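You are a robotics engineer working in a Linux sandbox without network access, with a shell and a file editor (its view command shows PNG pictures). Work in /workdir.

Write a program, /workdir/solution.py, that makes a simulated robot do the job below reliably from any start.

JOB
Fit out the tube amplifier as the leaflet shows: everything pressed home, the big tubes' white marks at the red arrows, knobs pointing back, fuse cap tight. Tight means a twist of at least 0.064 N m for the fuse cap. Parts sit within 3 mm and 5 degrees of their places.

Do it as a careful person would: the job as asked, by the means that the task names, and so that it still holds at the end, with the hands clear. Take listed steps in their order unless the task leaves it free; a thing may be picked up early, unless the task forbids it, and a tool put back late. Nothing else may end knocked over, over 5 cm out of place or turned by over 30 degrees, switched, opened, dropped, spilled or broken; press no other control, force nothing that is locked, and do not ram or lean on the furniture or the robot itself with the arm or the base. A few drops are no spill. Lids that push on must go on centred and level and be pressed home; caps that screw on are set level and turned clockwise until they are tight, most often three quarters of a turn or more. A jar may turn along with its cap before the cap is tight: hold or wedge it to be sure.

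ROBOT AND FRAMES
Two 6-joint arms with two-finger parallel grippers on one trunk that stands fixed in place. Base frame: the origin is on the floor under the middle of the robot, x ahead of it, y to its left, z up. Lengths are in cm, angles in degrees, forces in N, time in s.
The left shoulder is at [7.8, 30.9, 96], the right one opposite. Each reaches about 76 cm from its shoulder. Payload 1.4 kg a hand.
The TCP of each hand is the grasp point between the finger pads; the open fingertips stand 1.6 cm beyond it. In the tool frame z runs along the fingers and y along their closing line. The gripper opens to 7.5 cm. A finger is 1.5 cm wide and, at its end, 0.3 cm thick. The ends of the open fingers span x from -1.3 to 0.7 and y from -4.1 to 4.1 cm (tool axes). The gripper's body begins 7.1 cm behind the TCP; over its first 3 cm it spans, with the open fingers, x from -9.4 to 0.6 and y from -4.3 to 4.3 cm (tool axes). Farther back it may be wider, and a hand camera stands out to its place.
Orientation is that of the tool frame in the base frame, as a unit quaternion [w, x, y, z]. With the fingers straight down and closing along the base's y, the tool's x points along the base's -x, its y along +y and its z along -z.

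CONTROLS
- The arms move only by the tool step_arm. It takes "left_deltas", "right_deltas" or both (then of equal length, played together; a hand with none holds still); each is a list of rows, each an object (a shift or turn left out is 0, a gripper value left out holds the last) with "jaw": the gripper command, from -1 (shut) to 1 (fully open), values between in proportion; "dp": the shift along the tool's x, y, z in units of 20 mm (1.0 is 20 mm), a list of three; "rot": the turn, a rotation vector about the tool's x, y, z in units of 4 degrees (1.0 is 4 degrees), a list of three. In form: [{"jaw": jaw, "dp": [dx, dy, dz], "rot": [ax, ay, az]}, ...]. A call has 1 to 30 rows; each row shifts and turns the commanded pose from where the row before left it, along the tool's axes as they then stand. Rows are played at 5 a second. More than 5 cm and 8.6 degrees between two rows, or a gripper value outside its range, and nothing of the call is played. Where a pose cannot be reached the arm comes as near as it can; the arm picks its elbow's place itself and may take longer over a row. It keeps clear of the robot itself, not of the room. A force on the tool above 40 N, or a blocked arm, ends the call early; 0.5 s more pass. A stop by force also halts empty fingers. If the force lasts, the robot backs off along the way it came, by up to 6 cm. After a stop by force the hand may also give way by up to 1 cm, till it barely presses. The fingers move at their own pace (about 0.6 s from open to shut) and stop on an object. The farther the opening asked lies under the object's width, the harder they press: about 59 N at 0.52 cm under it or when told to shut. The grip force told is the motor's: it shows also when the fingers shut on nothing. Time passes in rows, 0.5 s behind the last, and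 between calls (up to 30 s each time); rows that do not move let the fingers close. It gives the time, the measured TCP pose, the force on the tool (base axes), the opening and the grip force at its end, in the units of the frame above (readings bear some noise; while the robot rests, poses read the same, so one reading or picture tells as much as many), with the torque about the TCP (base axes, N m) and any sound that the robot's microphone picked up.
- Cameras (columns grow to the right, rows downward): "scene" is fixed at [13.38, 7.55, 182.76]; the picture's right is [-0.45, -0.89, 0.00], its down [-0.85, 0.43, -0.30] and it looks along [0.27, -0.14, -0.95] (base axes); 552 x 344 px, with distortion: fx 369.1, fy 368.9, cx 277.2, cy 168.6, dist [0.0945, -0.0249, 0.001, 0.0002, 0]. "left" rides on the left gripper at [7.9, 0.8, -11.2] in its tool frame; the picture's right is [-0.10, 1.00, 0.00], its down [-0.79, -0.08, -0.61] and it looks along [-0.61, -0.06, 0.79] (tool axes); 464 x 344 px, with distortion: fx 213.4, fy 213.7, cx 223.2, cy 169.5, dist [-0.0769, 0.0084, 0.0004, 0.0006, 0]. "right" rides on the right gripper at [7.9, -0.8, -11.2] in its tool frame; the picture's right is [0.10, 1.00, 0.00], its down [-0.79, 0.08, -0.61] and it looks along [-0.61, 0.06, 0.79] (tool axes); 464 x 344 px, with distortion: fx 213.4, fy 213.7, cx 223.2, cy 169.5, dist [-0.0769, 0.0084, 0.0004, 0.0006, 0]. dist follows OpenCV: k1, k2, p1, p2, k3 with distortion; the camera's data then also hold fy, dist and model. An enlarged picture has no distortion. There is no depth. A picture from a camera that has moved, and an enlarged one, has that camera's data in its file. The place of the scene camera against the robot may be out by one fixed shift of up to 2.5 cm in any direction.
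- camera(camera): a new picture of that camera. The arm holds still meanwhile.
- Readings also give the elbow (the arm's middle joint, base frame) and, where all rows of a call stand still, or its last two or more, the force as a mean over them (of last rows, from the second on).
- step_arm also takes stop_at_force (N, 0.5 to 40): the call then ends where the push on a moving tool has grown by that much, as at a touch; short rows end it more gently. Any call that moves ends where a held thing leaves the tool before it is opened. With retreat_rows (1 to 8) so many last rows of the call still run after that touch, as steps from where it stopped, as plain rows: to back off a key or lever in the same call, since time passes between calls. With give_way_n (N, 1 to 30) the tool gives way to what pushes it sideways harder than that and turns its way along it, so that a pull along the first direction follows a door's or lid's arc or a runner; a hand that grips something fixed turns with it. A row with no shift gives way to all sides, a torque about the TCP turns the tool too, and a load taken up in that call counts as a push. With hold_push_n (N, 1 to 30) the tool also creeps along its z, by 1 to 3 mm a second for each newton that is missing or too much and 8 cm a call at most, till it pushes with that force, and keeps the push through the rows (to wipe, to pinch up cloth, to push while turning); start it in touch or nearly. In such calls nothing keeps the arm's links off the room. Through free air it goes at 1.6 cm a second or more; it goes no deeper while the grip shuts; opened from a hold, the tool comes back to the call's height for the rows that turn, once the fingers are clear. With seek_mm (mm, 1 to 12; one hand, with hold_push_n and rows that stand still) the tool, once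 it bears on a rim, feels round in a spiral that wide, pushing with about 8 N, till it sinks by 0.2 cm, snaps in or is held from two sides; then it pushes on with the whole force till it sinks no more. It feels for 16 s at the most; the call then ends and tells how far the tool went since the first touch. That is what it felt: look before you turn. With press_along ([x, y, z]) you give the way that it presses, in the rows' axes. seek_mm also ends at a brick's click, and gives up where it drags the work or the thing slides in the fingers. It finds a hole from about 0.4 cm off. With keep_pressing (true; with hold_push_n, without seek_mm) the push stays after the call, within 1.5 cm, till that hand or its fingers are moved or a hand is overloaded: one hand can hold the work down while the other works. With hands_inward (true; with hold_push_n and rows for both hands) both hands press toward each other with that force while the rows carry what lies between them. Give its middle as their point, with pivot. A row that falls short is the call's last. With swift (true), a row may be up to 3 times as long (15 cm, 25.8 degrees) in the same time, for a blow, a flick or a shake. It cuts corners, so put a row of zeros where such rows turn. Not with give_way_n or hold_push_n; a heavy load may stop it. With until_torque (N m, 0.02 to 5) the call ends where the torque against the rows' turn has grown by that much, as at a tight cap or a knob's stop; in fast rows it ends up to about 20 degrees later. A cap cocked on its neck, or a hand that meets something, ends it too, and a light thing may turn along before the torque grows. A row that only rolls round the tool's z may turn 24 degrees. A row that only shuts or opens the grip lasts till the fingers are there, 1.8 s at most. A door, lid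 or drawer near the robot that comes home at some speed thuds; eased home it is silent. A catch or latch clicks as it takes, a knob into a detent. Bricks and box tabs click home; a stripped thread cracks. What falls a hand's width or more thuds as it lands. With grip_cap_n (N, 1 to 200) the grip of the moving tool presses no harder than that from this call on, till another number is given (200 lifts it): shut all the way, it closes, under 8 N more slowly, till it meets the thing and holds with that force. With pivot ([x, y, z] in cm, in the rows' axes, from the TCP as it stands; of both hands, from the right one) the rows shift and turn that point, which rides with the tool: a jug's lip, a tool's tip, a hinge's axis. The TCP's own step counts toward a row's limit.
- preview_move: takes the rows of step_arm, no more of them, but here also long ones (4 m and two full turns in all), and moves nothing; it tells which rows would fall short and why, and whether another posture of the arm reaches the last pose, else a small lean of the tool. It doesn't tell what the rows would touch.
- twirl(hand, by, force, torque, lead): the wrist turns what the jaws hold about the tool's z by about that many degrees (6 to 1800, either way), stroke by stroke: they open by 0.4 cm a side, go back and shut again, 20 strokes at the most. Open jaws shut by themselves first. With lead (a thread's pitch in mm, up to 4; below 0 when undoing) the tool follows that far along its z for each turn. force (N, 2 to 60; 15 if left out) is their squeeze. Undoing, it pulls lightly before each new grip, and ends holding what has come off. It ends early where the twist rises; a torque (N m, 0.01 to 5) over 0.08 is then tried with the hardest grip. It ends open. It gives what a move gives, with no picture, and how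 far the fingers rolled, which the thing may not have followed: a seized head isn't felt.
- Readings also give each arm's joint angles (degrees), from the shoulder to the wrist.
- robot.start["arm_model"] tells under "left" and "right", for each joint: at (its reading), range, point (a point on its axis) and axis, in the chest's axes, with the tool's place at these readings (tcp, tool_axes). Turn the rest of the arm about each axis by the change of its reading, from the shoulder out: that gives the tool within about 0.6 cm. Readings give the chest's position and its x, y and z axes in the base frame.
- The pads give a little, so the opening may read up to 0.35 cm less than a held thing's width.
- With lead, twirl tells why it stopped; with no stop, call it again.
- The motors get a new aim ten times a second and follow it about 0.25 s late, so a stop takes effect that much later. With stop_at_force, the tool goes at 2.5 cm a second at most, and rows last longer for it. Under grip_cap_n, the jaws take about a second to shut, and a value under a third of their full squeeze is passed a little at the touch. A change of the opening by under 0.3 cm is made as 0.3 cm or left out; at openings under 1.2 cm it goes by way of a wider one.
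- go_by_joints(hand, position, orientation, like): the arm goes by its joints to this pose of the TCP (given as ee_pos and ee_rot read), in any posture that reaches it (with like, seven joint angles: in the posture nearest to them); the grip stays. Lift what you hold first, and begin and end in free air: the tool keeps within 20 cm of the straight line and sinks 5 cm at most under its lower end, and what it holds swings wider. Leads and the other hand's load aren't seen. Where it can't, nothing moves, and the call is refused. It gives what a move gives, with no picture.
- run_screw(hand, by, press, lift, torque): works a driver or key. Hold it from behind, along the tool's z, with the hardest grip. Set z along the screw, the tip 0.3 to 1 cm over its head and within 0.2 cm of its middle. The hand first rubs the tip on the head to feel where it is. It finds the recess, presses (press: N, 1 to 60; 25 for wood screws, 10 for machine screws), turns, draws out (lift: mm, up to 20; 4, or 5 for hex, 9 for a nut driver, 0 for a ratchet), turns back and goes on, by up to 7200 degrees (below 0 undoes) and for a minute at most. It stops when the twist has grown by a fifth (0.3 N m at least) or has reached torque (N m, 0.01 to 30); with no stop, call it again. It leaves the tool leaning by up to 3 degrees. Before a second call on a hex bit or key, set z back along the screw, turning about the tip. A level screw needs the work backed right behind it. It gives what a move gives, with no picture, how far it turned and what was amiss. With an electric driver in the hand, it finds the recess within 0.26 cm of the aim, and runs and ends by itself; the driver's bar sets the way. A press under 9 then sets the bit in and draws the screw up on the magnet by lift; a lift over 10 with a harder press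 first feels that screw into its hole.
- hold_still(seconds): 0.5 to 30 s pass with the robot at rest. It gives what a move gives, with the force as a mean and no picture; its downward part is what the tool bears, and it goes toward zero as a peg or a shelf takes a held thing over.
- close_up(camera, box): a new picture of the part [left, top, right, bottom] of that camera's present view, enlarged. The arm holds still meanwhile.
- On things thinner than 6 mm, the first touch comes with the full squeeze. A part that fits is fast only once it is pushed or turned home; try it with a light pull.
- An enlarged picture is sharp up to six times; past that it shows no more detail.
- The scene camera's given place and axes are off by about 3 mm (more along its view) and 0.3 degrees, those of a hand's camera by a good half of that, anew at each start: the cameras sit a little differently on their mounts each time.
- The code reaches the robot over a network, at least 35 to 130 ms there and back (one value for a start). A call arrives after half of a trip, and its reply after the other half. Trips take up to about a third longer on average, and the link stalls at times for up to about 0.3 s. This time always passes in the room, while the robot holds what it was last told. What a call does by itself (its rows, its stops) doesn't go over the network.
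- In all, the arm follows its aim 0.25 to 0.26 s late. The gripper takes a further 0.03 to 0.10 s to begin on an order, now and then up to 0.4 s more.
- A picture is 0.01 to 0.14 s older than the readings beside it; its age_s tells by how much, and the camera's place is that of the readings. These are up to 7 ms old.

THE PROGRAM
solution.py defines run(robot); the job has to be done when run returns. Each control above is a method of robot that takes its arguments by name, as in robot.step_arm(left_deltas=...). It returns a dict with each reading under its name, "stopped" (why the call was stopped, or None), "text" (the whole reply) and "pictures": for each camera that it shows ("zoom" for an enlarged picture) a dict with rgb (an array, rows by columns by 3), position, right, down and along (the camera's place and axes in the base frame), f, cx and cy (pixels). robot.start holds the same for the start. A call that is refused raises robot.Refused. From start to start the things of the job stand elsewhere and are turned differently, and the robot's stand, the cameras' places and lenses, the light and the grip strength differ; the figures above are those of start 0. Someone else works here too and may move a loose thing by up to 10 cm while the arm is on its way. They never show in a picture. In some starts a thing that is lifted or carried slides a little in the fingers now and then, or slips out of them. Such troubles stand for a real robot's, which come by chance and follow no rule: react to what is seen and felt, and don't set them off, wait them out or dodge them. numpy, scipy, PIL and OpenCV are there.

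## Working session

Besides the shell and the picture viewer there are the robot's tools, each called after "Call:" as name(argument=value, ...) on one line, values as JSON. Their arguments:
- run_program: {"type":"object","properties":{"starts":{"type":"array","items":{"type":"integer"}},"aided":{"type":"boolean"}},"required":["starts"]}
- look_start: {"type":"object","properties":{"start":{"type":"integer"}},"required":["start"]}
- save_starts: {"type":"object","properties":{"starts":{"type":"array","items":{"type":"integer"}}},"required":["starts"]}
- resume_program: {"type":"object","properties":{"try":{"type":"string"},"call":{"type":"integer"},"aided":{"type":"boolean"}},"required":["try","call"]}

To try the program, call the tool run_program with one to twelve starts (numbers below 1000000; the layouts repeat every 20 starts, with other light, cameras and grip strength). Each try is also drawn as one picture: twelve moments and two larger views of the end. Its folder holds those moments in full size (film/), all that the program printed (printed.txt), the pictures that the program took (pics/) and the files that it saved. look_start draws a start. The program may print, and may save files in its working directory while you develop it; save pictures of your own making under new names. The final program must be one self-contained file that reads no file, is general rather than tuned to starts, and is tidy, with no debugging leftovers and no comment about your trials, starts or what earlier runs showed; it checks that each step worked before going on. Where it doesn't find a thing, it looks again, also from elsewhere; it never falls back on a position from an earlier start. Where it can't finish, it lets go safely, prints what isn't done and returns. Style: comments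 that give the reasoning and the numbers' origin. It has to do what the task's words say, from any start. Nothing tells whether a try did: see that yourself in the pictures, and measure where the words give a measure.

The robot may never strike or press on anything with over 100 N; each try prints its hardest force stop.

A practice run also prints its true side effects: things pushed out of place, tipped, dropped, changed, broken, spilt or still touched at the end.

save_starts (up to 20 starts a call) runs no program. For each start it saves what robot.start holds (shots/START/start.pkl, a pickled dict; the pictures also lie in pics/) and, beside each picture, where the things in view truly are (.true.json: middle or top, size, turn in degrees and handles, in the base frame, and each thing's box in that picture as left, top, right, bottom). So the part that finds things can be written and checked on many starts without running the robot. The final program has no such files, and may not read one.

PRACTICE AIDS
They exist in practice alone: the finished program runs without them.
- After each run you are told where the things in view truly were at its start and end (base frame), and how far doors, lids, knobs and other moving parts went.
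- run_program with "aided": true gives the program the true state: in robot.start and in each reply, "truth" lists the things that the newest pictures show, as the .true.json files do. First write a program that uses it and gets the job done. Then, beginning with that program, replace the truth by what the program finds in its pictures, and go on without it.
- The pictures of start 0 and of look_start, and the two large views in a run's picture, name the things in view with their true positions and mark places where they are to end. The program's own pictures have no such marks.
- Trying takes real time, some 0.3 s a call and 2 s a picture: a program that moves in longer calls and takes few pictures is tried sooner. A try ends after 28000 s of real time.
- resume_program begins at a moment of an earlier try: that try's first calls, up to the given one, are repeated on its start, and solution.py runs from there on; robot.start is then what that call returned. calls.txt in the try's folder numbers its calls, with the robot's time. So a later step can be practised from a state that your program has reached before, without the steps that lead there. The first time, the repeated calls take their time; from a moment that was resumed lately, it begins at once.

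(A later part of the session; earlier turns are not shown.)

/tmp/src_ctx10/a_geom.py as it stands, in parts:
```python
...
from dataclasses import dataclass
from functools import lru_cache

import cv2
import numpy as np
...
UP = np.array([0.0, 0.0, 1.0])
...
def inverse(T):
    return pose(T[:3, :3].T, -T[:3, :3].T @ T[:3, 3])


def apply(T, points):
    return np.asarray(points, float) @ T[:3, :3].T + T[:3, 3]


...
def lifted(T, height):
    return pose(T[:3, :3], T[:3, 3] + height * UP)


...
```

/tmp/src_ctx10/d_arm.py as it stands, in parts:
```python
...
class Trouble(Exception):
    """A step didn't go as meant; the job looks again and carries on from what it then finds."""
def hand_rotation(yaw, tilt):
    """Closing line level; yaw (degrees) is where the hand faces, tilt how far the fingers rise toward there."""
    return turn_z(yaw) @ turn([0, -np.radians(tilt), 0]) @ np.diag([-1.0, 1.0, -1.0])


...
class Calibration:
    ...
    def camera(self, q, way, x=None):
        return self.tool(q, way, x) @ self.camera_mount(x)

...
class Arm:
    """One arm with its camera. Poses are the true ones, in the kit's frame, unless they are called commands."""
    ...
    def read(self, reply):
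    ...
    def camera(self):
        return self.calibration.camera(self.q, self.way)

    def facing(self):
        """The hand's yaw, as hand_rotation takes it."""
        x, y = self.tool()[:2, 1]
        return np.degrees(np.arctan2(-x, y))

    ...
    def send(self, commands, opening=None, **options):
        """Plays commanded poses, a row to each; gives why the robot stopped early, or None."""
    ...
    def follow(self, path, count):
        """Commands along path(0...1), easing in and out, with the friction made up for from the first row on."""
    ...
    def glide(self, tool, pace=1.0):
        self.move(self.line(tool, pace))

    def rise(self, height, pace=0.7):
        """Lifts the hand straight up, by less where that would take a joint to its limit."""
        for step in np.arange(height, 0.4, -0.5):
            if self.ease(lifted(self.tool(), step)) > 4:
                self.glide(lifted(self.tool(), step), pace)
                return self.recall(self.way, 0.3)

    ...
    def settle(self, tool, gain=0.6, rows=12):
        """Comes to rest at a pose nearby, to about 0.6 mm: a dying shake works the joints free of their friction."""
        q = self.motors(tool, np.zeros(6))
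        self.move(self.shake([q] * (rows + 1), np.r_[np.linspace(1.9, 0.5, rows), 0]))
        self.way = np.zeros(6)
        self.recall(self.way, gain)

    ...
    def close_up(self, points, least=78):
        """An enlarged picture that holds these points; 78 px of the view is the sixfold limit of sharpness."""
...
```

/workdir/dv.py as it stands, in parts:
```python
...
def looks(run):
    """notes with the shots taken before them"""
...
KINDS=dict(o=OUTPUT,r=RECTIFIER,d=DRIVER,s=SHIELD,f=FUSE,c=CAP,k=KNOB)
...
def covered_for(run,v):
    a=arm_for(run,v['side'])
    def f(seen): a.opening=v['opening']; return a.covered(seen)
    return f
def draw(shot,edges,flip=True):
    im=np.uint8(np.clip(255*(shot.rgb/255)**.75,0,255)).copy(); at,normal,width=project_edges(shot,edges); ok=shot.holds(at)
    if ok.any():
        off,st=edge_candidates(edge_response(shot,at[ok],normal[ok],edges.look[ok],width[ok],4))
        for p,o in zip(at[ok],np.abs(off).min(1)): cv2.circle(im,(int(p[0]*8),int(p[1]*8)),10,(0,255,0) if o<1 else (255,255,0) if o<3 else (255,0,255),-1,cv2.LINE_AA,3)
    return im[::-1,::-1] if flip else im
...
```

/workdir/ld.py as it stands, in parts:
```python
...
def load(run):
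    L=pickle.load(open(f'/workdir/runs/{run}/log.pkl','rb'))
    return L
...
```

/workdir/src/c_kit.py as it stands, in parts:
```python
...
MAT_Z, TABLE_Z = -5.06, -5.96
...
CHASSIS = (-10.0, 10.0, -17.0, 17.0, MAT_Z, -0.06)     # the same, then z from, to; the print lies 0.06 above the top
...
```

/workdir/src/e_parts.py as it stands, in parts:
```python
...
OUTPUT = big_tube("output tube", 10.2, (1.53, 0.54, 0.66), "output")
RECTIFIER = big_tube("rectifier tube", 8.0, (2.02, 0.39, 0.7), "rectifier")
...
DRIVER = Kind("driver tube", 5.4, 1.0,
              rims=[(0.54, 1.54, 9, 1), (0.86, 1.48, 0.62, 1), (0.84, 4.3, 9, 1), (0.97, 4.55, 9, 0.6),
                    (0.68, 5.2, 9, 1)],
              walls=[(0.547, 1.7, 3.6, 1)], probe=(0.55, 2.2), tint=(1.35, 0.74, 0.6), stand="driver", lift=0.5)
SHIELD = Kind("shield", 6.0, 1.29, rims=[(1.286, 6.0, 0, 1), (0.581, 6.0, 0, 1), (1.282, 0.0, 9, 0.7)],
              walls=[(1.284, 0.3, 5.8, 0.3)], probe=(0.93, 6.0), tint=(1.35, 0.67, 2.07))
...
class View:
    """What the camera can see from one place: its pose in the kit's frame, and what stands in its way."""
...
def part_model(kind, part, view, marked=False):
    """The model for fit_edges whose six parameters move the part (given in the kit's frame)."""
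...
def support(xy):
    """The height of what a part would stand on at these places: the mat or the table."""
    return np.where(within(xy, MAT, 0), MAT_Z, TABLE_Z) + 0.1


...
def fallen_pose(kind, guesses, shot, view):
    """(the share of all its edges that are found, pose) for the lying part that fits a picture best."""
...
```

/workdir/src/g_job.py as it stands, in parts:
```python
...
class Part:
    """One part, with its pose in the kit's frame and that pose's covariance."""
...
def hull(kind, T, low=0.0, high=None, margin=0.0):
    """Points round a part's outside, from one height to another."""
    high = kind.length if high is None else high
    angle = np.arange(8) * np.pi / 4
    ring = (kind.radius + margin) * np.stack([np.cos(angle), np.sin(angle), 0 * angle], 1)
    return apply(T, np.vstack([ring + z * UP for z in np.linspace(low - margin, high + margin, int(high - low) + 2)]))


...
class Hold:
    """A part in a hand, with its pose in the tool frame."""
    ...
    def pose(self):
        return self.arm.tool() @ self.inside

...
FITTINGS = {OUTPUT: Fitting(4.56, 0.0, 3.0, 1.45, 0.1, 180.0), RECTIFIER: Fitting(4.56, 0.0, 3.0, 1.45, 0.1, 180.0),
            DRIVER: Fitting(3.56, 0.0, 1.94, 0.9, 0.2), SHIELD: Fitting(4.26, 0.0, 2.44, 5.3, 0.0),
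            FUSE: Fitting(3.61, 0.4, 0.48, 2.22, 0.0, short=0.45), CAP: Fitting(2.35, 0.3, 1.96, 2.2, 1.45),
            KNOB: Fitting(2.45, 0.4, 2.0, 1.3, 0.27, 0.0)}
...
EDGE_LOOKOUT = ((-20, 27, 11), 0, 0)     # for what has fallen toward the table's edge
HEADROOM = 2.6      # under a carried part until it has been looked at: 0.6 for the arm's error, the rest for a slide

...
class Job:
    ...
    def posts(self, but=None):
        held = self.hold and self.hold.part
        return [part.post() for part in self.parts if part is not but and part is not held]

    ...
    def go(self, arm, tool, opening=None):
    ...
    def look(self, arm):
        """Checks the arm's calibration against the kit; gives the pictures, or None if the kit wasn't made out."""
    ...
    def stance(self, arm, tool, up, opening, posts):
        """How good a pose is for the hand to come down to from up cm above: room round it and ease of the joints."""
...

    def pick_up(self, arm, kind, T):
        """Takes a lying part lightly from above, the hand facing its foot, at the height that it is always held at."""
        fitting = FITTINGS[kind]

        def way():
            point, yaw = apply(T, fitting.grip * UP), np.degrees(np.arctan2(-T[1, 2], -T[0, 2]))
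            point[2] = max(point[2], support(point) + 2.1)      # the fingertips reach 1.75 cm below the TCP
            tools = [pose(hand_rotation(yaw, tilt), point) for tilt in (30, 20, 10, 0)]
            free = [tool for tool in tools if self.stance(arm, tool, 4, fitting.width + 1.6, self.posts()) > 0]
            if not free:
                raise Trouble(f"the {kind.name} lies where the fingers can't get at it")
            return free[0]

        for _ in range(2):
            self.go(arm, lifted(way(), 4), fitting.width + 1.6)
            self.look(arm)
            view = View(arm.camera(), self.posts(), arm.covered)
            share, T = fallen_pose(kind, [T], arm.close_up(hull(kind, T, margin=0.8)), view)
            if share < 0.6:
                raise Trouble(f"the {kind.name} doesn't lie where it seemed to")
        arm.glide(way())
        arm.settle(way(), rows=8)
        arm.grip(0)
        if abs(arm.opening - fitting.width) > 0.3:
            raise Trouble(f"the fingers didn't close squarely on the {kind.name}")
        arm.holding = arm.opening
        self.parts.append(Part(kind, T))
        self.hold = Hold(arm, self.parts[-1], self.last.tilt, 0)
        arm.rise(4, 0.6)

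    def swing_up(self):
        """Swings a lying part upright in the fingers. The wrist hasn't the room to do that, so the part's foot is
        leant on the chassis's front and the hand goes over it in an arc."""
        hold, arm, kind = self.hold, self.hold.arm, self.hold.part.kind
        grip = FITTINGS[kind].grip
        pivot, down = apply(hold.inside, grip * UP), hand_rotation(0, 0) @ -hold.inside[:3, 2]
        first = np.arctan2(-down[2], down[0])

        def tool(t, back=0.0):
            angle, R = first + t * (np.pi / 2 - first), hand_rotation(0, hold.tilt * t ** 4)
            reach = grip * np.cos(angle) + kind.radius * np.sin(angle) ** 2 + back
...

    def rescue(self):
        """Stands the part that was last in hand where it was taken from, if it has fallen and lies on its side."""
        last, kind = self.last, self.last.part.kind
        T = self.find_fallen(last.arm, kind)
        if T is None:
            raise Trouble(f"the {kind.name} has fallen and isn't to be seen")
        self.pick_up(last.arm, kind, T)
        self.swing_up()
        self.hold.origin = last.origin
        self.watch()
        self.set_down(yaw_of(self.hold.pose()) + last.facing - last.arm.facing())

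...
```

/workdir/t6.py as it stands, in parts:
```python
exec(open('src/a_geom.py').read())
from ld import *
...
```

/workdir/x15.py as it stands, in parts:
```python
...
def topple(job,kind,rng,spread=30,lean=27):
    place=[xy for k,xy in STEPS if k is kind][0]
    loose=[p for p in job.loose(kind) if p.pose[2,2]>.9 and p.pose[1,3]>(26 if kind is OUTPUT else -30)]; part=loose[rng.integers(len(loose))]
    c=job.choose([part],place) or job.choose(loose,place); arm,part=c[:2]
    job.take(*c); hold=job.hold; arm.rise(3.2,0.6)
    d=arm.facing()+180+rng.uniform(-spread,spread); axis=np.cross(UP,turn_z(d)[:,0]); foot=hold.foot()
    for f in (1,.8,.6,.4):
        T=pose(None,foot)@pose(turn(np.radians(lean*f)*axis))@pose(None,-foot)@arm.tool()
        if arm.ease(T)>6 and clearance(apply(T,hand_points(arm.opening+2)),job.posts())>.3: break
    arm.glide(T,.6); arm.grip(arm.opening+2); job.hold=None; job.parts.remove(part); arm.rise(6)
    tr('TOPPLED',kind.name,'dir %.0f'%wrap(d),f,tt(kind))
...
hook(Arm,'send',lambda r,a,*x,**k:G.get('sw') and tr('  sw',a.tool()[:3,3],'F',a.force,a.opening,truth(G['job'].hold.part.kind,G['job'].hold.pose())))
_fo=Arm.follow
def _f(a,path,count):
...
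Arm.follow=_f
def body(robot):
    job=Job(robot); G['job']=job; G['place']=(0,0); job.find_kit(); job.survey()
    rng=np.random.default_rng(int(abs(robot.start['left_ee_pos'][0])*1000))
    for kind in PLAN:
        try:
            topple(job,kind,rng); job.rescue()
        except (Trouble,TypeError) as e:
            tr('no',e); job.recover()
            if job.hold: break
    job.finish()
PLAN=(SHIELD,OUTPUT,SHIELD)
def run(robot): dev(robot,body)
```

```bash
cd /workdir; for s in 64 65; do grep -v -E "inspect|survey|look True| fallen 0.[0-6]" runs/049_start$s/trace.txt | cut -c1-180; done
```

```text
  32.3 choose ('[ -5.99 -21.08  -4.94] y0.0 t0.1', 'right', (0, 40, np.float64(0.00430403233654917)))
  55.8 taken 2.38 inside [ 2.64 -0.07  3.2 ]
  64.3 TOPPLED shield dir 159 1 [((-10.0, -19.5, -3.7), -111.0, 90), ((-6.0, -26.7, -2.0), -90.0, 0), ((-6.0, -32.3, -2.0), -90.0, 0)]
  67.7 fallen 0.81 c [ -9.94 -19.5   -3.68] top-yaw 159 tilt 90 err [ 0.06  0.   -0.02] tyaw -111.0 tilt 90
  70.8 fallen 0.86 c [ -9.96 -19.51  -3.63] top-yaw 159 tilt 90 err [ 0.04 -0.01  0.03] tyaw -111.0 tilt 90
  75.5 fallen 0.88 c [ -9.95 -19.49  -3.62] top-yaw 159 tilt 90 err [0.05 0.01 0.04] tyaw -111.0 tilt 90
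  86.4 TROUBLE pick_up the shield lies where the fingers can't get at it
  86.4 no the shield lies where the fingers can't get at it
  86.4 RECOVER
  91.5 choose ('[-12.51  29.99  -4.79] y-159.8 t0.1', 'left', (-30, 40, 180.0))
 110.5 taken 3.17 inside [2.9  0.13 3.43]
 119.0 !! 123 None thud 
 119.0 TOPPLED output tube dir 120 1 [((-12.5, 22.5, 0.3), -140.0, 0), ((-39.7, 29.8, -78.3), -105.0, 91)]
 143.4 TROUBLE rescue the output tube has fallen and isn't to be seen
 143.4 no the output tube has fallen and isn't to be seen
 143.4 RECOVER
 149.1 choose ('[ -6.02 -26.69  -4.96] y-0.0 t0.0', 'right', (-10, 45, np.float64(-0.002512478427886401)))
 178.8 taken 2.44 inside [ 2.95 -0.02  3.06]
 187.3 TOPPLED shield dir -173 1 [((-10.0, -19.5, -3.7), -111.0, 90), ((-10.3, -27.1, -3.7), -84.0, 90), ((-6.0, -32.3, -2.0), -90.0, 0)]
 190.8 fallen 0.93 c [-10.32 -27.02  -3.7 ] top-yaw -174 tilt 91 err [-0.02  0.08 -0.04] tyaw -84.0 tilt 90
 190.8 fallen 0.81 c [ -9.94 -19.5   -3.68] top-yaw 159 tilt 91 err [ 0.06 -0.   -0.02] tyaw -111.0 tilt 90
 193.9 fallen 0.94 c [-10.33 -27.03  -3.7 ] top-yaw -174 tilt 91 err [-0.03  0.07 -0.04] tyaw -84.0 tilt 90
 193.9 fallen 0.88 c [ -9.96 -19.51  -3.62] top-yaw 159 tilt 90 err [ 0.04 -0.01  0.04] tyaw -111.0 tilt 90
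 198.4 fallen 0.91 c [ -9.94 -19.5   -3.65] top-yaw 159 tilt 90 err [0.06 0.   0.01] tyaw -111.0 tilt 90
 204.8 fallen 0.91 c [-10.34 -26.99  -3.69] top-yaw -175 tilt 92 err [-0.04  0.11 -0.03] tyaw -84.0 tilt 90
 209.5 fallen 0.94 c [-10.34 -27.01  -3.66] top-yaw -174 tilt 90 err [-0.04  0.09 -0.  ] tyaw -84.0 tilt 90
 213.3 fallen 0.97 c [-10.29 -27.02  -3.71] top-yaw -174 tilt 90 err [ 0.01  0.08 -0.05] tyaw -84.0 tilt 90
 214.8 fallen 0.98 c [-10.29 -27.01  -3.71] top-yaw -174 tilt 90 err [ 0.01  0.09 -0.05] tyaw -84.0 tilt 90
 223.3 picked 2.41 c [-10.36 -27.03  -0.02] top-yaw -174 tilt 90 err [ 0.04  0.27 -0.06] tyaw -85.0 tilt 90
 228.8   sw [-14.92  -5.    -0.05] F [0.1 0.4 0.1] 2.41 err [0.09 0.14 0.07] tyaw -93.0 tilt 61
 231.1   sw [-15.17  -5.06  -0.45] F [ 1.  -0.1  0.6] 2.48 err [-0.08  0.27  0.05] tyaw -93.0 tilt 60
 232.5   sw [-13.94  -5.15  -0.05] F [-3.5 -1.8  0.1] 2.48 err [0.   0.29 0.03] tyaw -93.0 tilt 56
 233.9   sw [-13.66  -5.25   0.83] F [-2.7  0.5 -0.9] 2.48 err [0.19 0.28 0.22] tyaw -90.0 tilt 48
 235.3   sw [-13.31  -5.37   1.92] F [1.1 2.  0.3] 2.48 err [0.41 0.26 0.5 ] tyaw -90.0 tilt 38
 236.7   sw [-12.81  -5.38   2.42] F [0.2 0.6 1.1] 2.48 err [0.97 0.27 1.16] tyaw -89.0 tilt 24
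 238.3   sw [-12.21  -5.31   2.4 ] F [-0.8  0.1 -0.2] 2.48 err [1.16 0.34 1.54] tyaw -89.0 tilt 12
 240.7   sw [-11.94  -5.34   2.54] F [ 0.3 -0.7  0.2] 2.48 err [1.24 0.41 1.61] tyaw -89.0 tilt 8
 242.2   sw [-11.84  -5.53   2.49] F [ 0.9 -0.4 -0.8] 2.41 err [ 0.31  0.2  -0.02] tyaw -89.0 tilt 8
 244.2   sw [-13.51  -5.19   2.89] F [ 1.3  0.8 -0.8] 2.41 err [0.38 0.16 0.  ] tyaw -89.0 tilt 8
 244.2 swung 2.41 c [-12.92  -5.04   0.84] top-yaw -154 tilt 1 err [0.38 0.16 0.  ] tyaw -89.0 tilt 8
 244.2 watch sh 0.94/118   [2.1] - [-12.79  -5.12  -2.13] y0.1 t8.6 err [0.06 0.07 0.  ] tyaw -89.0 tilt 8 | raw [-0.   -0.01  0.   -0.01 -0.08 -0.21]
 250.8 watch sh 0.89/115   [2.0] - [ -6.09 -26.26  -2.15] y-10.3 t0.5 err [0.01 0.11 0.01] tyaw -100.0 tilt 0 | raw [-0.   -0.01  0.   -0.05 -0.07 -0.  ]
 256.2  aim [ -5.95 -26.62  -4.98] F [0.1 1.2 1.7]
 259.4 RESCUED [((-9.9, -19.5, -3.7), -111.0, 90), ((-6.0, -26.6, -2.0), -100.0, 0), ((-6.0, -32.3, -2.0), -90.0, 0)]
 263.5 END calls 242 pics 165 cpu 65
  30.3 choose ('[ -6.01 -21.08  -4.93] y0.0 t0.1', 'right', (0, 40, np.float64(0.0008249919610073244)))
  55.6 taken 2.39 inside [ 2.88 -0.07  3.31]
  64.1 TOPPLED shield dir -176 1 [((-10.2, -21.4, -3.7), -87.0, 90), ((-6.0, -26.7, -2.0), -90.0, 0), ((-6.0, -32.3, -2.0), -90.0, 0)]
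  67.5 fallen 0.93 c [-10.15 -21.39  -3.67] top-yaw -177 tilt 91 err [ 0.05  0.01 -0.01] tyaw -87.0 tilt 90
  70.8 fallen 0.91 c [-10.16 -21.38  -3.67] top-yaw -177 tilt 91 err [ 0.04  0.02 -0.01] tyaw -87.0 tilt 90
  75.6 fallen 0.82 c [-10.17 -21.38  -3.61] top-yaw -177 tilt 90 err [0.03 0.02 0.05] tyaw -87.0 tilt 90
  75.6 fallen 0.76 c [-17.65 -50.84  -3.67] top-yaw -174 tilt 94 err [-11.65 -18.54  -1.71] tyaw -90.0 tilt 0
  86.7 fallen 0.92 c [-10.13 -21.37  -3.67] top-yaw -177 tilt 90 err [ 0.07  0.03 -0.01] tyaw -87.0 tilt 90
  91.3 fallen 0.92 c [-10.12 -21.37  -3.7 ] top-yaw -177 tilt 90 err [ 0.08  0.03 -0.04] tyaw -87.0 tilt 90
  93.8 fallen 0.95 c [-10.11 -21.37  -3.7 ] top-yaw -177 tilt 90 err [ 0.09  0.03 -0.04] tyaw -87.0 tilt 90
 102.2 picked 2.39 c [-10.23 -21.39   0.13] top-yaw -177 tilt 90 err [-0.03  0.11 -0.01] tyaw -87.0 tilt 90
 107.0   sw [-15.01  -5.13  -0.24] F [-2.1 -1.   0.5] 2.39 err [ 0.18 -0.02  0.19] tyaw -91.0 tilt 60
 109.3   sw [-15.32  -5.15  -0.49] F [-1.1 -1.   0.3] 2.44 err [-0.04  0.05  0.14] tyaw -91.0 tilt 59
 110.7   sw [-13.63  -5.    -0.06] F [-4.4 -1.6 -0.3] 2.44 err [0.01 0.11 0.06] tyaw -91.0 tilt 56
 112.1   sw [-13.42  -5.     0.83] F [-1.   1.1 -1.8] 2.44 err [0.13 0.12 0.25] tyaw -90.0 tilt 50
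 113.5   sw [-13.11  -5.03   1.98] F [ 2.1  1.5 -0.9] 2.47 err [0.37 0.19 0.45] tyaw -90.0 tilt 40
 115.2   sw [-12.45  -5.21   2.59] F [0.8 1.5 0.3] 2.44 err [0.93 0.01 0.83] tyaw -90.0 tilt 24
 116.8   sw [-12.02  -5.02   2.6 ] F [-0.6  1.4 -0.6] 2.44 err [1.08 0.11 1.1 ] tyaw -89.0 tilt 13
 119.3   sw [-11.7   -4.97   2.62] F [-1.4 -1.7 -0.2] 2.44 err [1.21 0.05 1.14] tyaw -90.0 tilt 9
 119.3 RESYNC [-0.19 -0.38  0.29 -1.38  0.57 -0.1 ]
 120.6   sw [-11.72  -5.01   2.51] F [-1.2  0.2 -0.6] 2.39 err [ 0.42  0.   -0.41] tyaw -90.0 tilt 9
 122.4   sw [-12.72  -4.99   3.3 ] F [ 1.3  0.7 -0.2] 2.37 err [ 0.42  0.04 -0.4 ] tyaw -90.0 tilt 11
 122.4 swung 2.37 c [-12.18  -5.06   1.14] top-yaw -166 tilt 3 err [ 0.42  0.04 -0.4 ] tyaw -90.0 tilt 11
 122.4 watch sh 0.93/113 [0.94, 0.93]  [2.2] - [-11.95  -5.04  -1.46] y-0.9 t11.5 err [ 0.06  0.06 -0.06] tyaw -90.0 tilt 11 | raw [-0.02  0.    0.02 -0.01 -0.12  0.04]
 128.7 RESYNC [ 0.07  0.74 -0.58  1.46 -0.21 -0.61]
 128.7 watch sh 0.95/121   [2.3] - [ -5.4  -20.78  -1.63] y-0.7 t2.0 err [ 0.    0.08 -0.07] tyaw -90.0 tilt 2 | raw [-0.01  0.    0.01 -0.03 -0.09 -0.01]
 134.7  aim [ -6.08 -21.05  -4.97] F [-0.5  0.   0. ]
 138.1 RESCUED [((-6.2, -21.1, -2.0), -90.0, 0), ((-6.0, -26.7, -2.0), -90.0, 0), ((-6.0, -32.3, -2.0), -90.0, 0)]
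 138.1 choose ('[-12.54  30.02  -4.84] y-159.9 t0.1', 'left', (-20, 40, 180.0))
 158.4 taken 3.07 inside [ 2.99 -0.08  3.4 ]
 166.9 !! 158 None thud 
 166.9 TOPPLED output tube dir 167 1 [((-12.5, 22.5, 0.3), -140.0, 0), ((-40.4, 28.0, -78.3), 108.0, 91)]
 191.8 TROUBLE rescue the output tube has fallen and isn't to be seen
 191.8 no the output tube has fallen and isn't to be seen
 191.8 RECOVER
 197.6 choose ('[ -6.01 -26.66  -4.96] y-0.0 t0.1', 'right', (0, 40, np.float64(-0.0033836195817804017)))
 220.3 taken 2.39 inside [2.9  0.08 3.3 ]
 228.8 TOPPLED shield dir 172 1 [((-6.2, -21.1, -2.0), -90.0, 0), ((-10.5, -26.8, -3.7), -91.0, 90), ((-6.0, -32.3, -2.0), -90.0, 0)]
 232.1 fallen 0.88 c [-10.52 -26.76  -3.66] top-yaw 179 tilt 91 err [-0.02  0.04  0.  ] tyaw -91.0 tilt 90
 235.4 fallen 0.92 c [-10.52 -26.77  -3.68] top-yaw 179 tilt 91 err [-0.02  0.03 -0.02] tyaw -91.0 tilt 90
 246.5 fallen 0.97 c [-10.58 -26.84  -3.53] top-yaw 179 tilt 89 err [-0.08 -0.04  0.13] tyaw -91.0 tilt 90
 251.0 fallen 0.90 c [-10.52 -26.77  -3.67] top-yaw 179 tilt 90 err [-0.02  0.03 -0.01] tyaw -91.0 tilt 90
 255.1 fallen 0.93 c [-10.49 -26.76  -3.69] top-yaw 179 tilt 90 err [ 0.01  0.04 -0.03] tyaw -91.0 tilt 90
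 256.6 fallen 0.94 c [-10.49 -26.76  -3.7 ] top-yaw 179 tilt 90 err [ 0.01  0.04 -0.04] tyaw -91.0 tilt 90
 265.1 picked 2.39 c [-10.39 -26.78   0.13] top-yaw 179 tilt 91 err [ 0.01  0.02 -0.01] tyaw -91.0 tilt 90
 270.3   sw [-15.06  -5.01  -0.07] F [0.7 0.3 0.5] 2.39 err [0.06 0.18 0.14] tyaw -89.0 tilt 61
 272.5   sw [-15.24  -5.14  -0.35] F [-1.5 -0.3 -0.3] 2.47 err [-0.03  0.04  0.05] tyaw -89.0 tilt 61
 274.0   sw [-13.89  -5.01  -0.11] F [-3.1 -0.1 -0.4] 2.47 err [0.07 0.08 0.17] tyaw -90.0 tilt 57
 275.5   sw [-13.62  -5.05   1.28] F [2.2 2.1 0. ] 2.47 err [0.24 0.04 0.25] tyaw -90.0 tilt 50
 276.9   sw [-13.39  -5.23   1.95] F [1.9 1.6 0.9] 2.47 err [ 0.51 -0.05  0.41] tyaw -90.0 tilt 44
 278.3   sw [-13.48  -5.34   2.09] F [-0.6  1.1  0. ] 2.47 err [ 0.82 -0.05  0.8 ] tyaw -89.0 tilt 44
 279.9   sw [-13.74  -5.45   1.71] F [-2.7  1.4  1. ] 2.44 err [ 0.85 -0.14  1.03] tyaw -88.0 tilt 49
 282.4   sw [-13.51  -5.39   1.82] F [-4.2  0.1  1.3] 2.44 err [ 0.99 -0.08  1.06] tyaw -88.0 tilt 44
 282.4 RESYNC [-0.6  -0.08 -0.51 -3.99  1.66  0.21]
 283.6   sw [-13.72  -5.22   1.74] F [-4.7 -1.2  1.2] 2.37 err [ 1.72  0.05 -0.42] tyaw -88.0 tilt 44
 285.2   sw [-13.81  -5.32   2.04] F [-1.2  0.7 -1.5] 2.37 err [ 1.76 -0.08 -0.27] tyaw -90.0 tilt 47
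 285.2 swung 2.37 c [-11.24  -5.38   0.07] top-yaw -161 tilt 4 err [ 1.76 -0.08 -0.27] tyaw -90.0 tilt 47
 285.2 TROUBLE watch the shield can't be made out in the fingers
 285.2 no the shield can't be made out in the fingers
 285.2 RECOVER
 287.9  aim [-11.14  -5.29  -3.04] F [-4.5  0.3  1.7]
 289.6 RESYNC [ 0.15  0.04 -0.05  3.52 -1.39 -0.16]
 295.6 watch sh 0.37/48 [0.61, None]  [2.3] - [ -5.11 -26.92  -1.47] y-2.7 t9.8 err [ 2.4  -0.02 -0.15] tyaw -91.0 tilt 45 | raw None
 302.3  aim [ -5.67 -26.76  -4.8 ] F [-0.3  1.1 -1.6]
 309.4 END calls 280 pics 183 cpu 69
```

```bash
cd /workdir; python3 - <<'E'
s=open('src/g_job.py').read()
a=s.index("    def pick_up(self, arm, kind, T):"); b=s.index("    def rescue")
s=s[:a]+'''    def pick_up(self, arm, kind, T):
        """Takes a lying part from above, the hand facing its foot, at about the height that it is always held at."""
        fitting = FITTINGS[kind]

        def way():
            yaw = np.degrees(np.arctan2(-T[1, 2], -T[0, 2]))
            for height, tilt in product(fitting.grip + np.array([0, 0.8, -0.8]), (30, 40, 20, 50, 10, 0)):
                point = apply(T, height * UP)
                point[2] = max(point[2], support(point) + 2.1)      # the fingertips reach 1.75 cm below the TCP
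                tool = pose(hand_rotation(yaw, tilt), point)
                if self.stance(arm, tool, 4, fitting.width + 1.0, self.posts()) > 0:
                    return tool
            raise Trouble(f"the {kind.name} lies where the fingers can't get at it")

        for _ in range(2):
            self.go(arm, lifted(way(), 4), fitting.width + 1.0)
            self.look(arm)
            view = View(arm.camera(), self.posts(), arm.covered)
            share, T = fallen_pose(kind, [T], arm.close_up(hull(kind, T, margin=0.8)), view)
            if share < 0.6:
                raise Trouble(f"the {kind.name} doesn't lie where it seemed to")
        arm.glide(way())
        arm.settle(way(), rows=8)
        arm.grip(0)
        if abs(arm.opening - fitting.width) > 0.3:
            raise Trouble(f"the fingers didn't close squarely on the {kind.name}")
        arm.holding = arm.opening
        self.parts.append(Part(kind, T))
        self.hold = Hold(arm, self.parts[-1], self.last.tilt, 0)
        arm.rise(4, 0.6)

    def swing_up(self):
        """Swings a lying part upright in the fingers, since the wrist hasn't the room to turn it that far.

        Under a light grip, its foot is stroked up the chassis's front while the hand comes nearer. A plain push
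        would wedge it there; in a stroke the friction helps.
        """
        hold, arm, kind = self.hold, self.hold.arm, self.hold.part.kind
        grip = apply(inverse(hold.inside), PAD)[2]
        pivot = apply(hold.inside, grip * UP)

        def tool(tilt, swung, foot, back):
            """For a part that has swung by so many degrees from square to the fingers, its foot at this height."""
            angle, R = np.radians(swung - tilt), hand_rotation(0, tilt)
            reach = grip * np.cos(angle) + kind.radius * np.sin(angle) ** 2 + back
            return pose(R, (CHASSIS[0] - reach, 5 * arm.outward, foot + grip * np.sin(angle)) - R @ pivot)

        swings = np.linspace(np.degrees(np.arcsin(-hold.inside[2, 2])), 90 + hold.tilt, 5)
        self.go(arm, tool(0, swings[0], -3.3, 1.5))
        arm.grip(0, 4)
        for tilt, before, after in zip(np.linspace(0, hold.tilt, 4), swings, swings[1:]):
            arm.glide(tool(tilt, before, -3.3, 1.2))
            self.look(arm)
            arm.send(arm.follow(lambda t: tool(tilt, before + t * (after - before), -3.3 + 1.7 * t, -0.4), 10))
            upright = pose(None, (CHASSIS[0] - kind.radius, *apply(arm.tool(), pivot)[1:] - [0, grip]))
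            hold.inside = hold.expected = hold.taken = inverse(arm.tool()) @ upright
            arm.glide(tool(tilt, after, -1.6, 1.5))
        hold.covariance = np.diag(np.r_[0.3, 0.1, 0.3, np.radians([2, 6, 2])] ** 2)
        arm.grip(0)
        arm.holding = arm.opening

'''+s[b:]
s=s.replace("HEADROOM = 2.6 ","PAD = (-0.1, 0.0, 0.7)      # the middle of the finger pads in the tool frame\nHEADROOM = 2.6 ")
open('src/g_job.py','w').write(s)
s=open('src/a_geom.py').read()
s=s.replace("from functools import lru_cache\n","from functools import lru_cache\nfrom itertools import product\n")
open('src/a_geom.py','w').write(s)
s=open('x15.py').read()
a=s.index("_fo=Arm.follow"); b=s.index("def body")
s=s[:a]+s[b:]
s=s.replace("arm.rise(3.2,0.6)\n","""arm.rise(3.2,0.6)
    if kind is not SHIELD:
        hold.end=hold.part.yaw()-arm.facing()+rng.uniform(-25,25); spot=(-12.6,4*arm.outward); job.go(arm,hold.tool(spot,-2)); job.look(arm); arm.glide(hold.tool(spot,MAT_Z+.3)); lean=18
""")
s=s.replace("PLAN=(SHIELD,OUTPUT,SHIELD)","PLAN=(SHIELD,RECTIFIER,DRIVER,OUTPUT)")
open('x15.py','w').write(s)
E
./build.sh x15.py
```

```text
(no output)
```

Call:
run_program(starts=[64,65], aided=true)

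```text
start 64: the program ran to its end; ended at 368 s after 325 calls; force stops 0; side effects: ta driver on the floor; ta output is still touched; picture: runs/050_start64/film.png
truly, at the start (base frame, cm): rectifier tube middle [53.0, 30.0, 79.6], turned -55.0 degrees; output tube middle [45.5, 22.5, 80.7], turned -140.0 degrees; output tube middle [45.5, 30.0, 80.7], turned -70.0 degrees; driver tube middle [59.5, -21.5, 78.6], turned -90.0 degrees; driver tube middle [59.5, -26.7, 78.6], turned -90.0 degrees; driver tube middle [59.5, -31.9, 78.6], turned -90.0 degrees; tube shield middle [52.0, -21.1, 78.4], turned -90.0 degrees; tube shield middle [52.0, -26.7, 78.4], turned -90.0 degrees; tube shield middle [52.0, -32.3, 78.4], turned -90.0 degrees; fuse cap middle [60.0, 24.0, 76.6], turned -90.0 degrees; pointer knob middle [43.7, -12.8, 76.4], turned -65.0 degrees; pointer knob middle [43.7, -18.6, 76.4], turned -130.0 degrees; pointer knob middle [43.7, -24.4, 76.4], turned -25.0 degrees; pointer knob middle [43.7, -30.2, 76.4], turned -105.0 degrees
truly, at the end (base frame, cm): cartridge fuse middle [53.5, 21.5, 77.0], turned -90.0 degrees; rectifier tube middle [38.4, 3.4, 76.2], turned -82.0 degrees; output tube middle [45.5, 22.5, 80.7], turned -140.0 degrees; output tube middle [44.1, 29.7, 83.4], turned 81.0 degrees; driver tube middle [59.5, -21.5, 78.6], turned -90.0 degrees; driver tube middle [59.5, -31.9, 78.6], turned -90.0 degrees; tube shield middle [47.9, -19.7, 76.7], turned -111.0 degrees; tube shield middle [52.0, -26.7, 78.4], turned -90.0 degrees; tube shield middle [52.0, -32.3, 78.4], turned -90.0 degrees; fuse cap middle [60.0, 24.0, 76.6], turned -90.0 degrees; pointer knob middle [43.7, -12.8, 76.4], turned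 -65.0 degrees; pointer knob middle [43.7, -18.6, 76.4], turned -130.0 degrees; pointer knob middle [43.7, -24.4, 76.4], turned -25.0 degrees; pointer knob middle [43.7, -30.2, 76.4], turned -105.0 degrees; amplifier kit board middle [55.0, 0.0, 75.7], turned -90.0 degrees; amplifier chassis middle [58.0, 0.0, 81.2], turned -90.0 degrees
t be made out in the fingers")
<run_path>.Trouble: the output tube can't be made out in the fingers

start 65: the program ran to its end; ended at 160 s after 151 calls; force stops 0; side effects: none; picture: runs/050_start65/film.png
truly, at the start (base frame, cm): cartridge fuse middle [53.5, 21.5, 77.0], turned -90.0 degrees; rectifier tube middle [53.0, 30.0, 79.6], turned -55.0 degrees; output tube middle [45.5, 22.5, 80.7], turned -140.0 degrees; output tube middle [45.5, 30.0, 80.7], turned -70.0 degrees; driver tube middle [59.5, -21.5, 78.6], turned -90.0 degrees; driver tube middle [59.5, -26.7, 78.6], turned -90.0 degrees; driver tube middle [59.5, -31.9, 78.6], turned -90.0 degrees; tube shield middle [52.0, -21.1, 78.4], turned -90.0 degrees; tube shield middle [52.0, -26.7, 78.4], turned -90.0 degrees; tube shield middle [52.0, -32.3, 78.4], turned -90.0 degrees; fuse cap middle [60.0, 24.0, 76.6], turned -90.0 degrees; pointer knob middle [43.7, -12.8, 76.4], turned -65.0 degrees; pointer knob middle [43.7, -18.6, 76.4], turned -130.0 degrees; pointer knob middle [43.7, -24.4, 76.4], turned -25.0 degrees; pointer knob middle [43.7, -30.2, 76.4], turned -105.0 degrees; amplifier kit board middle [55.0, 0.0, 75.7], turned -90.0 degrees
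truly, at the end (base frame, cm): cartridge fuse middle [53.5, 21.5, 77.0], turned -90.0 degrees; rectifier tube middle [53.0, 30.0, 79.6], turned -55.0 degrees; output tube middle [45.5, 22.5, 80.7], turned -140.0 degrees; output tube middle [45.5, 30.0, 80.7], turned -70.0 degrees; driver tube middle [59.5, -21.5, 78.6], turned -90.0 degrees; driver tube middle [59.5, -26.7, 78.6], turned -90.0 degrees; driver tube middle [59.5, -31.9, 78.6], turned -90.0 degrees; tube shield middle [47.9, -21.0, 76.7], turned -89.0 degrees; tube shield middle [52.0, -26.7, 78.4], turned -90.0 degrees; tube shield middle [52.0, -32.3, 78.4], turned -90.0 degrees; fuse cap middle [60.0, 24.0, 76.6], turned -90.0 degrees; pointer knob middle [43.7, -12.8, 76.4], turned -65.0 degrees; pointer knob middle [43.7, -18.6, 76.4], turned -130.0 degrees; pointer knob middle [43.7, -24.4, 76.4], turned -25.0 degrees; pointer knob middle [43.7, -30.2, 76.4], turned -105.0 degrees
```

```bash
cd /workdir; for s in 64 65; do grep -v -E "inspect|survey|look True| fallen 0.[0-6]|choose|RECOVER|TROUBLE" runs/050_start$s/trace.txt | cut -c1-150; done
```

```text
  61.5 taken 2.38 inside [ 2.73 -0.04  3.29]
  70.0 TOPPLED shield dir 159 1 [((-10.1, -19.7, -3.7), -111.0, 90), ((-6.0, -26.7, -2.0), -90.0, 0), ((-6.0, -32.3, -2.0), -90.0, 0)]
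  73.3 fallen 0.76 c [-10.1  -19.69  -3.7 ] top-yaw 158 tilt 91 err [ 0.    0.01 -0.04] tyaw -111.0 tilt 90
  76.6 fallen 0.81 c [-10.13 -19.71  -3.64] top-yaw 158 tilt 90 err [-0.03 -0.01  0.02] tyaw -111.0 tilt 90
  81.5 fallen 0.84 c [-10.12 -19.69  -3.65] top-yaw 159 tilt 90 err [-0.02  0.01  0.01] tyaw -111.0 tilt 90
  81.5 fallen 0.77 c [-24.69 -52.03  -4.47] top-yaw -177 tilt 92 err [-18.69 -19.73  -2.51] tyaw -90.0 tilt 0
  92.7 no the shield lies where the fingers can't get at it
 121.2 taken 3.17 inside [1.99 0.01 4.3 ]
 137.5 TOPPLED rectifier tube dir 172 1 [((-18.7, 4.9, -3.8), -94.0, 102)]
 160.4 no the rectifier tube has fallen and isn't to be seen
 192.8 taken 1.95 inside [ 2.38 -0.11  2.7 ]
 209.4 TOPPLED driver tube dir 153 1 [((1.5, -21.5, -1.8), -90.0, 0), ((-15.1, -2.4, -4.0), -125.0, 90), ((1.5, -31.9, -1.8), -90.0, 0)]
 215.9 fallen 0.72 c [-14.95  -2.01  -4.24] top-yaw 144 tilt 92 err [ 0.15  0.39 -0.28] tyaw -125.0 tilt 90
 237.4 no the driver tube doesn't lie where it seemed to
 264.0 taken 3.14 inside [2.98 0.08 3.45]
 282.8 TOPPLED output tube dir -171 1 [((-12.5, 22.5, 0.3), -140.0, 0), ((-17.8, -1.5, -3.7), 82.0, 100)]
 286.0 !! 246 None thud 
 286.0 fallen 0.79 c [-17.72  -1.35  -3.47] top-yaw -176 tilt 104 err [0.08 0.15 0.19] yaw 11.2 tilt 100
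 323.0 picked 3.17 c [-18.03  -1.3   -0.04] top-yaw -178 tilt 99 err [-0.03  0.    0.22] yaw 8.5 tilt 100
 327.1   sw [-15.68   5.14  -1.27] F [0.5 1.3 2.5] 3.17 err [-0.02 -0.2   0.06] yaw 158.6 tilt 69
 329.1   sw [-15.66   5.17  -1.33] F [ 0.7 -0.6  1.7] 3.2 err [-0.1  -0.16  0.1 ] yaw 157.7 tilt 68
 330.3   sw [-15.62   5.08  -1.39] F [-2.7  2.1  0.8] 3.2 err [-0.06 -0.16  0.05] yaw 156.9 tilt 66
 333.3   sw [-14.1    5.02   1.43] F [-1.1 -0.2 -1.4] 3.2 err [ 0.07 -0.02  0.08] yaw 153.8 tilt 63
 334.8   sw [-15.49   4.95   1.56] F [ 2.3 -1.5 -0.7] 3.2 err [3.05 0.02 0.69] yaw -25.9 tilt 63
 336.4   sw [-15.56   4.94  -0.9 ] F [ 1.4 -1.4 -0.5] 3.2 err [2.86 0.02 1.26] yaw -14.7 tilt 77
 339.5   sw [-13.8    5.1    1.96] F [-0.6  0.1 -1. ] 3.23 err [ 2.74 -0.04  1.1 ] yaw -16.0 tilt 75
 340.9   sw [-15.21   4.94   2.12] F [ 2.5 -2.  -1.4] 3.23 err [2.64 0.01 0.71] yaw -15.0 tilt 76
 342.5   sw [-15.36   4.89  -0.08] F [ 1.  -0.5 -0.2] 3.23 err [ 2.47 -0.05  1.28] yaw -1.2 tilt 89
 345.6   sw [-12.78   4.93   2.44] F [-0.6  0.1 -1.1] 3.23 err [2.43 0.1  1.3 ] yaw -1.1 tilt 89
 347.0   sw [-14.53   4.98   2.41] F [ 1.7 -0.7 -0.2] 3.23 err [1.71 0.03 0.85] yaw -1.2 tilt 89
 348.6   sw [-14.88   4.96   0.41] F [ 0.3 -0.5 -0.7] 3.23 err [1.44 0.02 1.2 ] yaw 13.2 tilt 103
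 351.8   sw [-12.39   5.22   2.1 ] F [-0.4  0.3 -0.9] 3.23 err [ 1.45 -0.03  1.08] yaw 9.0 tilt 99
 353.2   sw [-13.65   4.95   2.49] F [ 1.2  0.1 -0.4] 3.23 err [1.27 0.02 0.93] yaw 9.8 tilt 100
 354.4   sw [-13.78   5.06   2.47] F [ 0.6 -0.8 -0.4] 3.17 err [1.34 0.03 1.01] yaw 11.0 tilt 100
 354.4 swung 3.17 c [-13.06   5.03   3.35] top-yaw 157 tilt 1 err [1.34 0.03 1.01] yaw 11.0 tilt 100
 354.4 no the output tube can't be made out in the fingers
 358.2  aim [-13.21   5.11  -1.89] F [-0.2  1.8 -0.3]
 366.2 Traceback (most recent call last):
  File "solution.py", line 2204, in dev
    try: body(robot)
         ~~~~^^^^^^^
  File "solution.py", line 2247, in body
    job.finish()
    ~~~~~~~~~~^^
  File "solution.py", line 2094, in finish
    self.set_down(self.hold.part.yaw())
    ~~~~~~~~~~~~~^^^^^^^^^^^^^^^^^^^^^^
  File "solution.py", line 2155, in g
    try: r=f(*a,**k)
           ~^^^^^^^^
  File "solution.py", line 1876, in set_down
    self.enter(xy, stand[5] - 0.43 * (hold.part.kind in BIG_TUBES))
    ~~~~~~~~~~^^^^^^^^^^^^^^^^^^^^^^^^^^^^^^^^^^^^^^^^^^^^^^^^^^^^^
  File "solution.py", line 2155, in g
    try: r=f(*a,**k)
           ~^^^^^^^^
  File "solution.py", line 1723, in enter
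    self.watch()
    ~~~~~~~~~~^^
  File "solution.py", line 2155, in g
    try: r=f(*a,**k)
           ~^^^^^^^^
  File "solution.py", line 1610, in watch
    raise Trouble(f"the {kind.name} can't be made out in the fingers")
<run_path>.Trouble: the output tube can't be made out in the fingers

 366.2 END calls 325 pics 217 cpu 83
  59.5 taken 2.39 inside [2.66 0.06 3.21]
  68.0 TOPPLED shield dir -176 1 [((-10.4, -21.6, -3.7), -87.0, 90), ((-6.0, -26.7, -2.0), -90.0, 0), ((-6.0, -32.3, -2.0), -90.0, 0)]
  71.3 fallen 0.88 c [-10.42 -21.51  -3.68] top-yaw -177 tilt 90 err [-0.02  0.09 -0.02] tyaw -87.0 tilt 90
  74.8 fallen 0.93 c [-10.43 -21.51  -3.66] top-yaw -178 tilt 90 err [-0.03  0.09 -0.  ] tyaw -87.0 tilt 90
  79.7 fallen 0.84 c [-10.43 -21.5   -3.61] top-yaw -177 tilt 90 err [-0.03  0.1   0.05] tyaw -87.0 tilt 90
  79.7 fallen 0.82 c [-18.62 -51.5   -4.1 ] top-yaw -178 tilt 91 err [-12.62 -19.2   -2.14] tyaw -90.0 tilt 0
  86.1 fallen 0.72 c [-10.47 -21.58  -3.55] top-yaw -178 tilt 91 err [-0.07  0.02  0.11] tyaw -87.0 tilt 90
  90.8 fallen 0.87 c [-10.41 -21.49  -3.67] top-yaw -178 tilt 90 err [-0.01  0.11 -0.01] tyaw -87.0 tilt 90
  95.3 fallen 0.95 c [-10.38 -21.49  -3.7 ] top-yaw -178 tilt 90 err [ 0.02  0.11 -0.04] tyaw -87.0 tilt 90
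  97.4 fallen 0.97 c [-10.38 -21.5   -3.71] top-yaw -177 tilt 90 err [ 0.02  0.1  -0.05] tyaw -87.0 tilt 90
 106.0 picked 2.39 c [-10.47 -21.51   0.25] top-yaw -177 tilt 90 err [ 0.03 -0.01  0.01] tyaw -87.0 tilt 90
 111.0   sw [-15.13  -4.97  -0.45] F [-0.3 -0.6  0.8] 2.39 err [0.21 0.04 0.21] tyaw -89.0 tilt 60
 113.0   sw [-15.18  -4.99  -0.53] F [0.3 1.1 0. ] 2.47 err [0.17 0.01 0.22] tyaw -89.0 tilt 60
 114.2   sw [-14.98  -4.92  -0.75] F [-0.3  0.4 -0.7] 2.47 err [0.06 0.18 0.19] tyaw -89.0 tilt 60
 117.3   sw [-13.36  -4.77   2.22] F [-4.1 -0.9  0. ] 2.47 err [ 0.25 -0.06  0.24] tyaw -90.0 tilt 42
 118.7   sw [-14.54  -4.88   2.39] F [1.7 1.8 0.6] 2.47 err [ 1.57  0.03 -0.02] tyaw -90.0 tilt 44
 120.3   sw [-14.74  -4.85   0.08] F [ 1.2  1.  -0.2] 2.47 err [1.66 0.05 0.3 ] tyaw -90.0 tilt 57
 123.4   sw [-13.31  -4.83   2.8 ] F [-1.9 -0.4 -0.7] 2.44 err [ 1.86 -0.12  0.34] tyaw -90.0 tilt 38
 124.8   sw [-14.35  -4.93   2.7 ] F [1.7 1.2 0.1] 2.44 err [ 1.42 -0.03 -0.08] tyaw -90.0 tilt 39
 126.5   sw [-14.61  -4.97   0.52] F [ 1.6  1.7 -0.9] 2.44 err [1.46 0.03 0.26] tyaw -90.0 tilt 53
 129.5   sw [-13.28  -5.02   2.28] F [-2.4 -0.3  0.4] 2.44 err [ 1.84 -0.1   0.33] tyaw -89.0 tilt 36
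 130.8   sw [-13.79  -4.94   3.04] F [ 1.1  0.9 -0.7] 2.44 err [ 1.37 -0.05 -0.04] tyaw -90.0 tilt 38
 132.4   sw [-14.39  -5.     0.78] F [ 1.2  1.  -0.1] 2.44 err [ 1.44 -0.01  0.29] tyaw -90.0 tilt 51
 135.6   sw [-12.69  -4.92   2.12] F [-1.4  0.6  0.2] 2.44 err [ 2.   -0.09  0.45] tyaw -89.0 tilt 25
 136.8   sw [-13.32  -4.99   2.89] F [ 0.5  0.3 -1.2] 2.44 err [ 1.03 -0.08 -0.03] tyaw -90.0 tilt 27
 137.8   sw [-13.36  -4.92   2.91] F [ 1.4  0.8 -0.5] 2.39 err [ 1.   -0.01 -0.  ] tyaw -90.0 tilt 27
 137.8 swung 2.39 c [-11.9   -5.01   1.54] top-yaw -162 tilt 3 err [ 1.   -0.01 -0.  ] tyaw -90.0 tilt 27
 137.8 no the shield can't be made out in the fingers
 140.2  aim [-11.74  -4.95  -1.49] F [-0.7 -0.9  0.4]
 152.2  aim [ -6.1  -21.09  -4.77] F [-0.2 -0.6  1.3]
 159.8 END calls 151 pics 101 cpu 37
```

```bash
cd /workdir; sed -n '/TOPPLED rect/,/no the/p;/TOPPLED driver/,/no the/p' runs/050_start64/trace.txt | cut -c1-150; python3 - <<'E'
exec(open('/workdir/dv.py').read())
L=load('050_start65')
print([ (k.get('grip_cap_n'),o['right_gripper_force'],o['right_gripper_width']) for n,k,o in L if n=='step_arm' and 105<o['clock']<140])
KN={k.name:k for k in KINDS.values()}
ims=[]
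for run,sel in (('050_start65',lambda v:abs(v['clock']-79.7)<.2 and v['pose'][1,3]<-45),('050_start64',lambda v:abs(v['clock']-81.5)<.2 and v['pose'][1,3]<-45),('050_start64',lambda v:215<v['clock']<238 and abs(v['pose'][1,3]+3)<4 or 236<v['clock']<238)):
    for v in looks(run):
        if v.get('tag')=='fallen' and sel(v):
            view=View(v['camera'],v['posts'],covered_for(run,v)); e,_=part_model(KN[v['kind']],v['pose'],view)(np.zeros(6),None)
            ims.append(np.ascontiguousarray(draw(v['shots'][-1],e)))
print(len(ims))
while len(ims)%3: ims.append(0*ims[0])
cv2.imwrite('v/a.png',np.vstack([np.hstack(ims[i:i+3]) for i in range(0,len(ims),3)])[...,::-1])
E
```

```text
 137.5 TOPPLED rectifier tube dir 172 1 [((-18.7, 4.9, -3.8), -94.0, 102)]
 149.0 look True sh 0.92/519 inn [-0.29  0.14 -0.08  0.33  0.22  0.02]
 160.4 TROUBLE rescue the rectifier tube has fallen and isn't to be seen
 160.4 no the rectifier tube has fallen and isn't to be seen
 209.4 TOPPLED driver tube dir 153 1 [((1.5, -21.5, -1.8), -90.0, 0), ((-15.1, -2.4, -4.0), -125.0, 90), ((1.5, -31.9, -1.8), -90.0, 0)]
 215.9 fallen 0.72 c [-14.95  -2.01  -4.24] top-yaw 144 tilt 92 err [ 0.15  0.39 -0.28] tyaw -125.0 tilt 90
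 232.0 fallen 0.63 c [-15.05  -2.75  -3.57] top-yaw 140 tilt 101 err [ 0.05 -0.35  0.39] tyaw -125.0 tilt 90
 237.4 fallen 0.57 c [-14.84  -2.63  -3.98] top-yaw 143 tilt 95 err [ 0.26 -0.23 -0.02] tyaw -125.0 tilt 90
 237.4 TROUBLE pick_up the driver tube doesn't lie where it seemed to
 237.4 no the driver tube doesn't lie where it seemed to
[(None, 57.6, 2.39), (None, 58.1, 2.39), (4, 6.6, 2.47), (None, 6.7, 2.47), (None, 6.2, 2.47), (None, 6.1, 2.47), (None, 5.7, 2.47), (None, 5.9, 2.44), (None, 6.3, 2.44), (None, 6.1, 2.44), (None, 6.3, 2.44), (None, 6.0, 2.44), (None, 6.3, 2.44), (None, 5.7, 2.44), (None, 6.5, 2.44), (200, 53.2, 2.39)]
7
```

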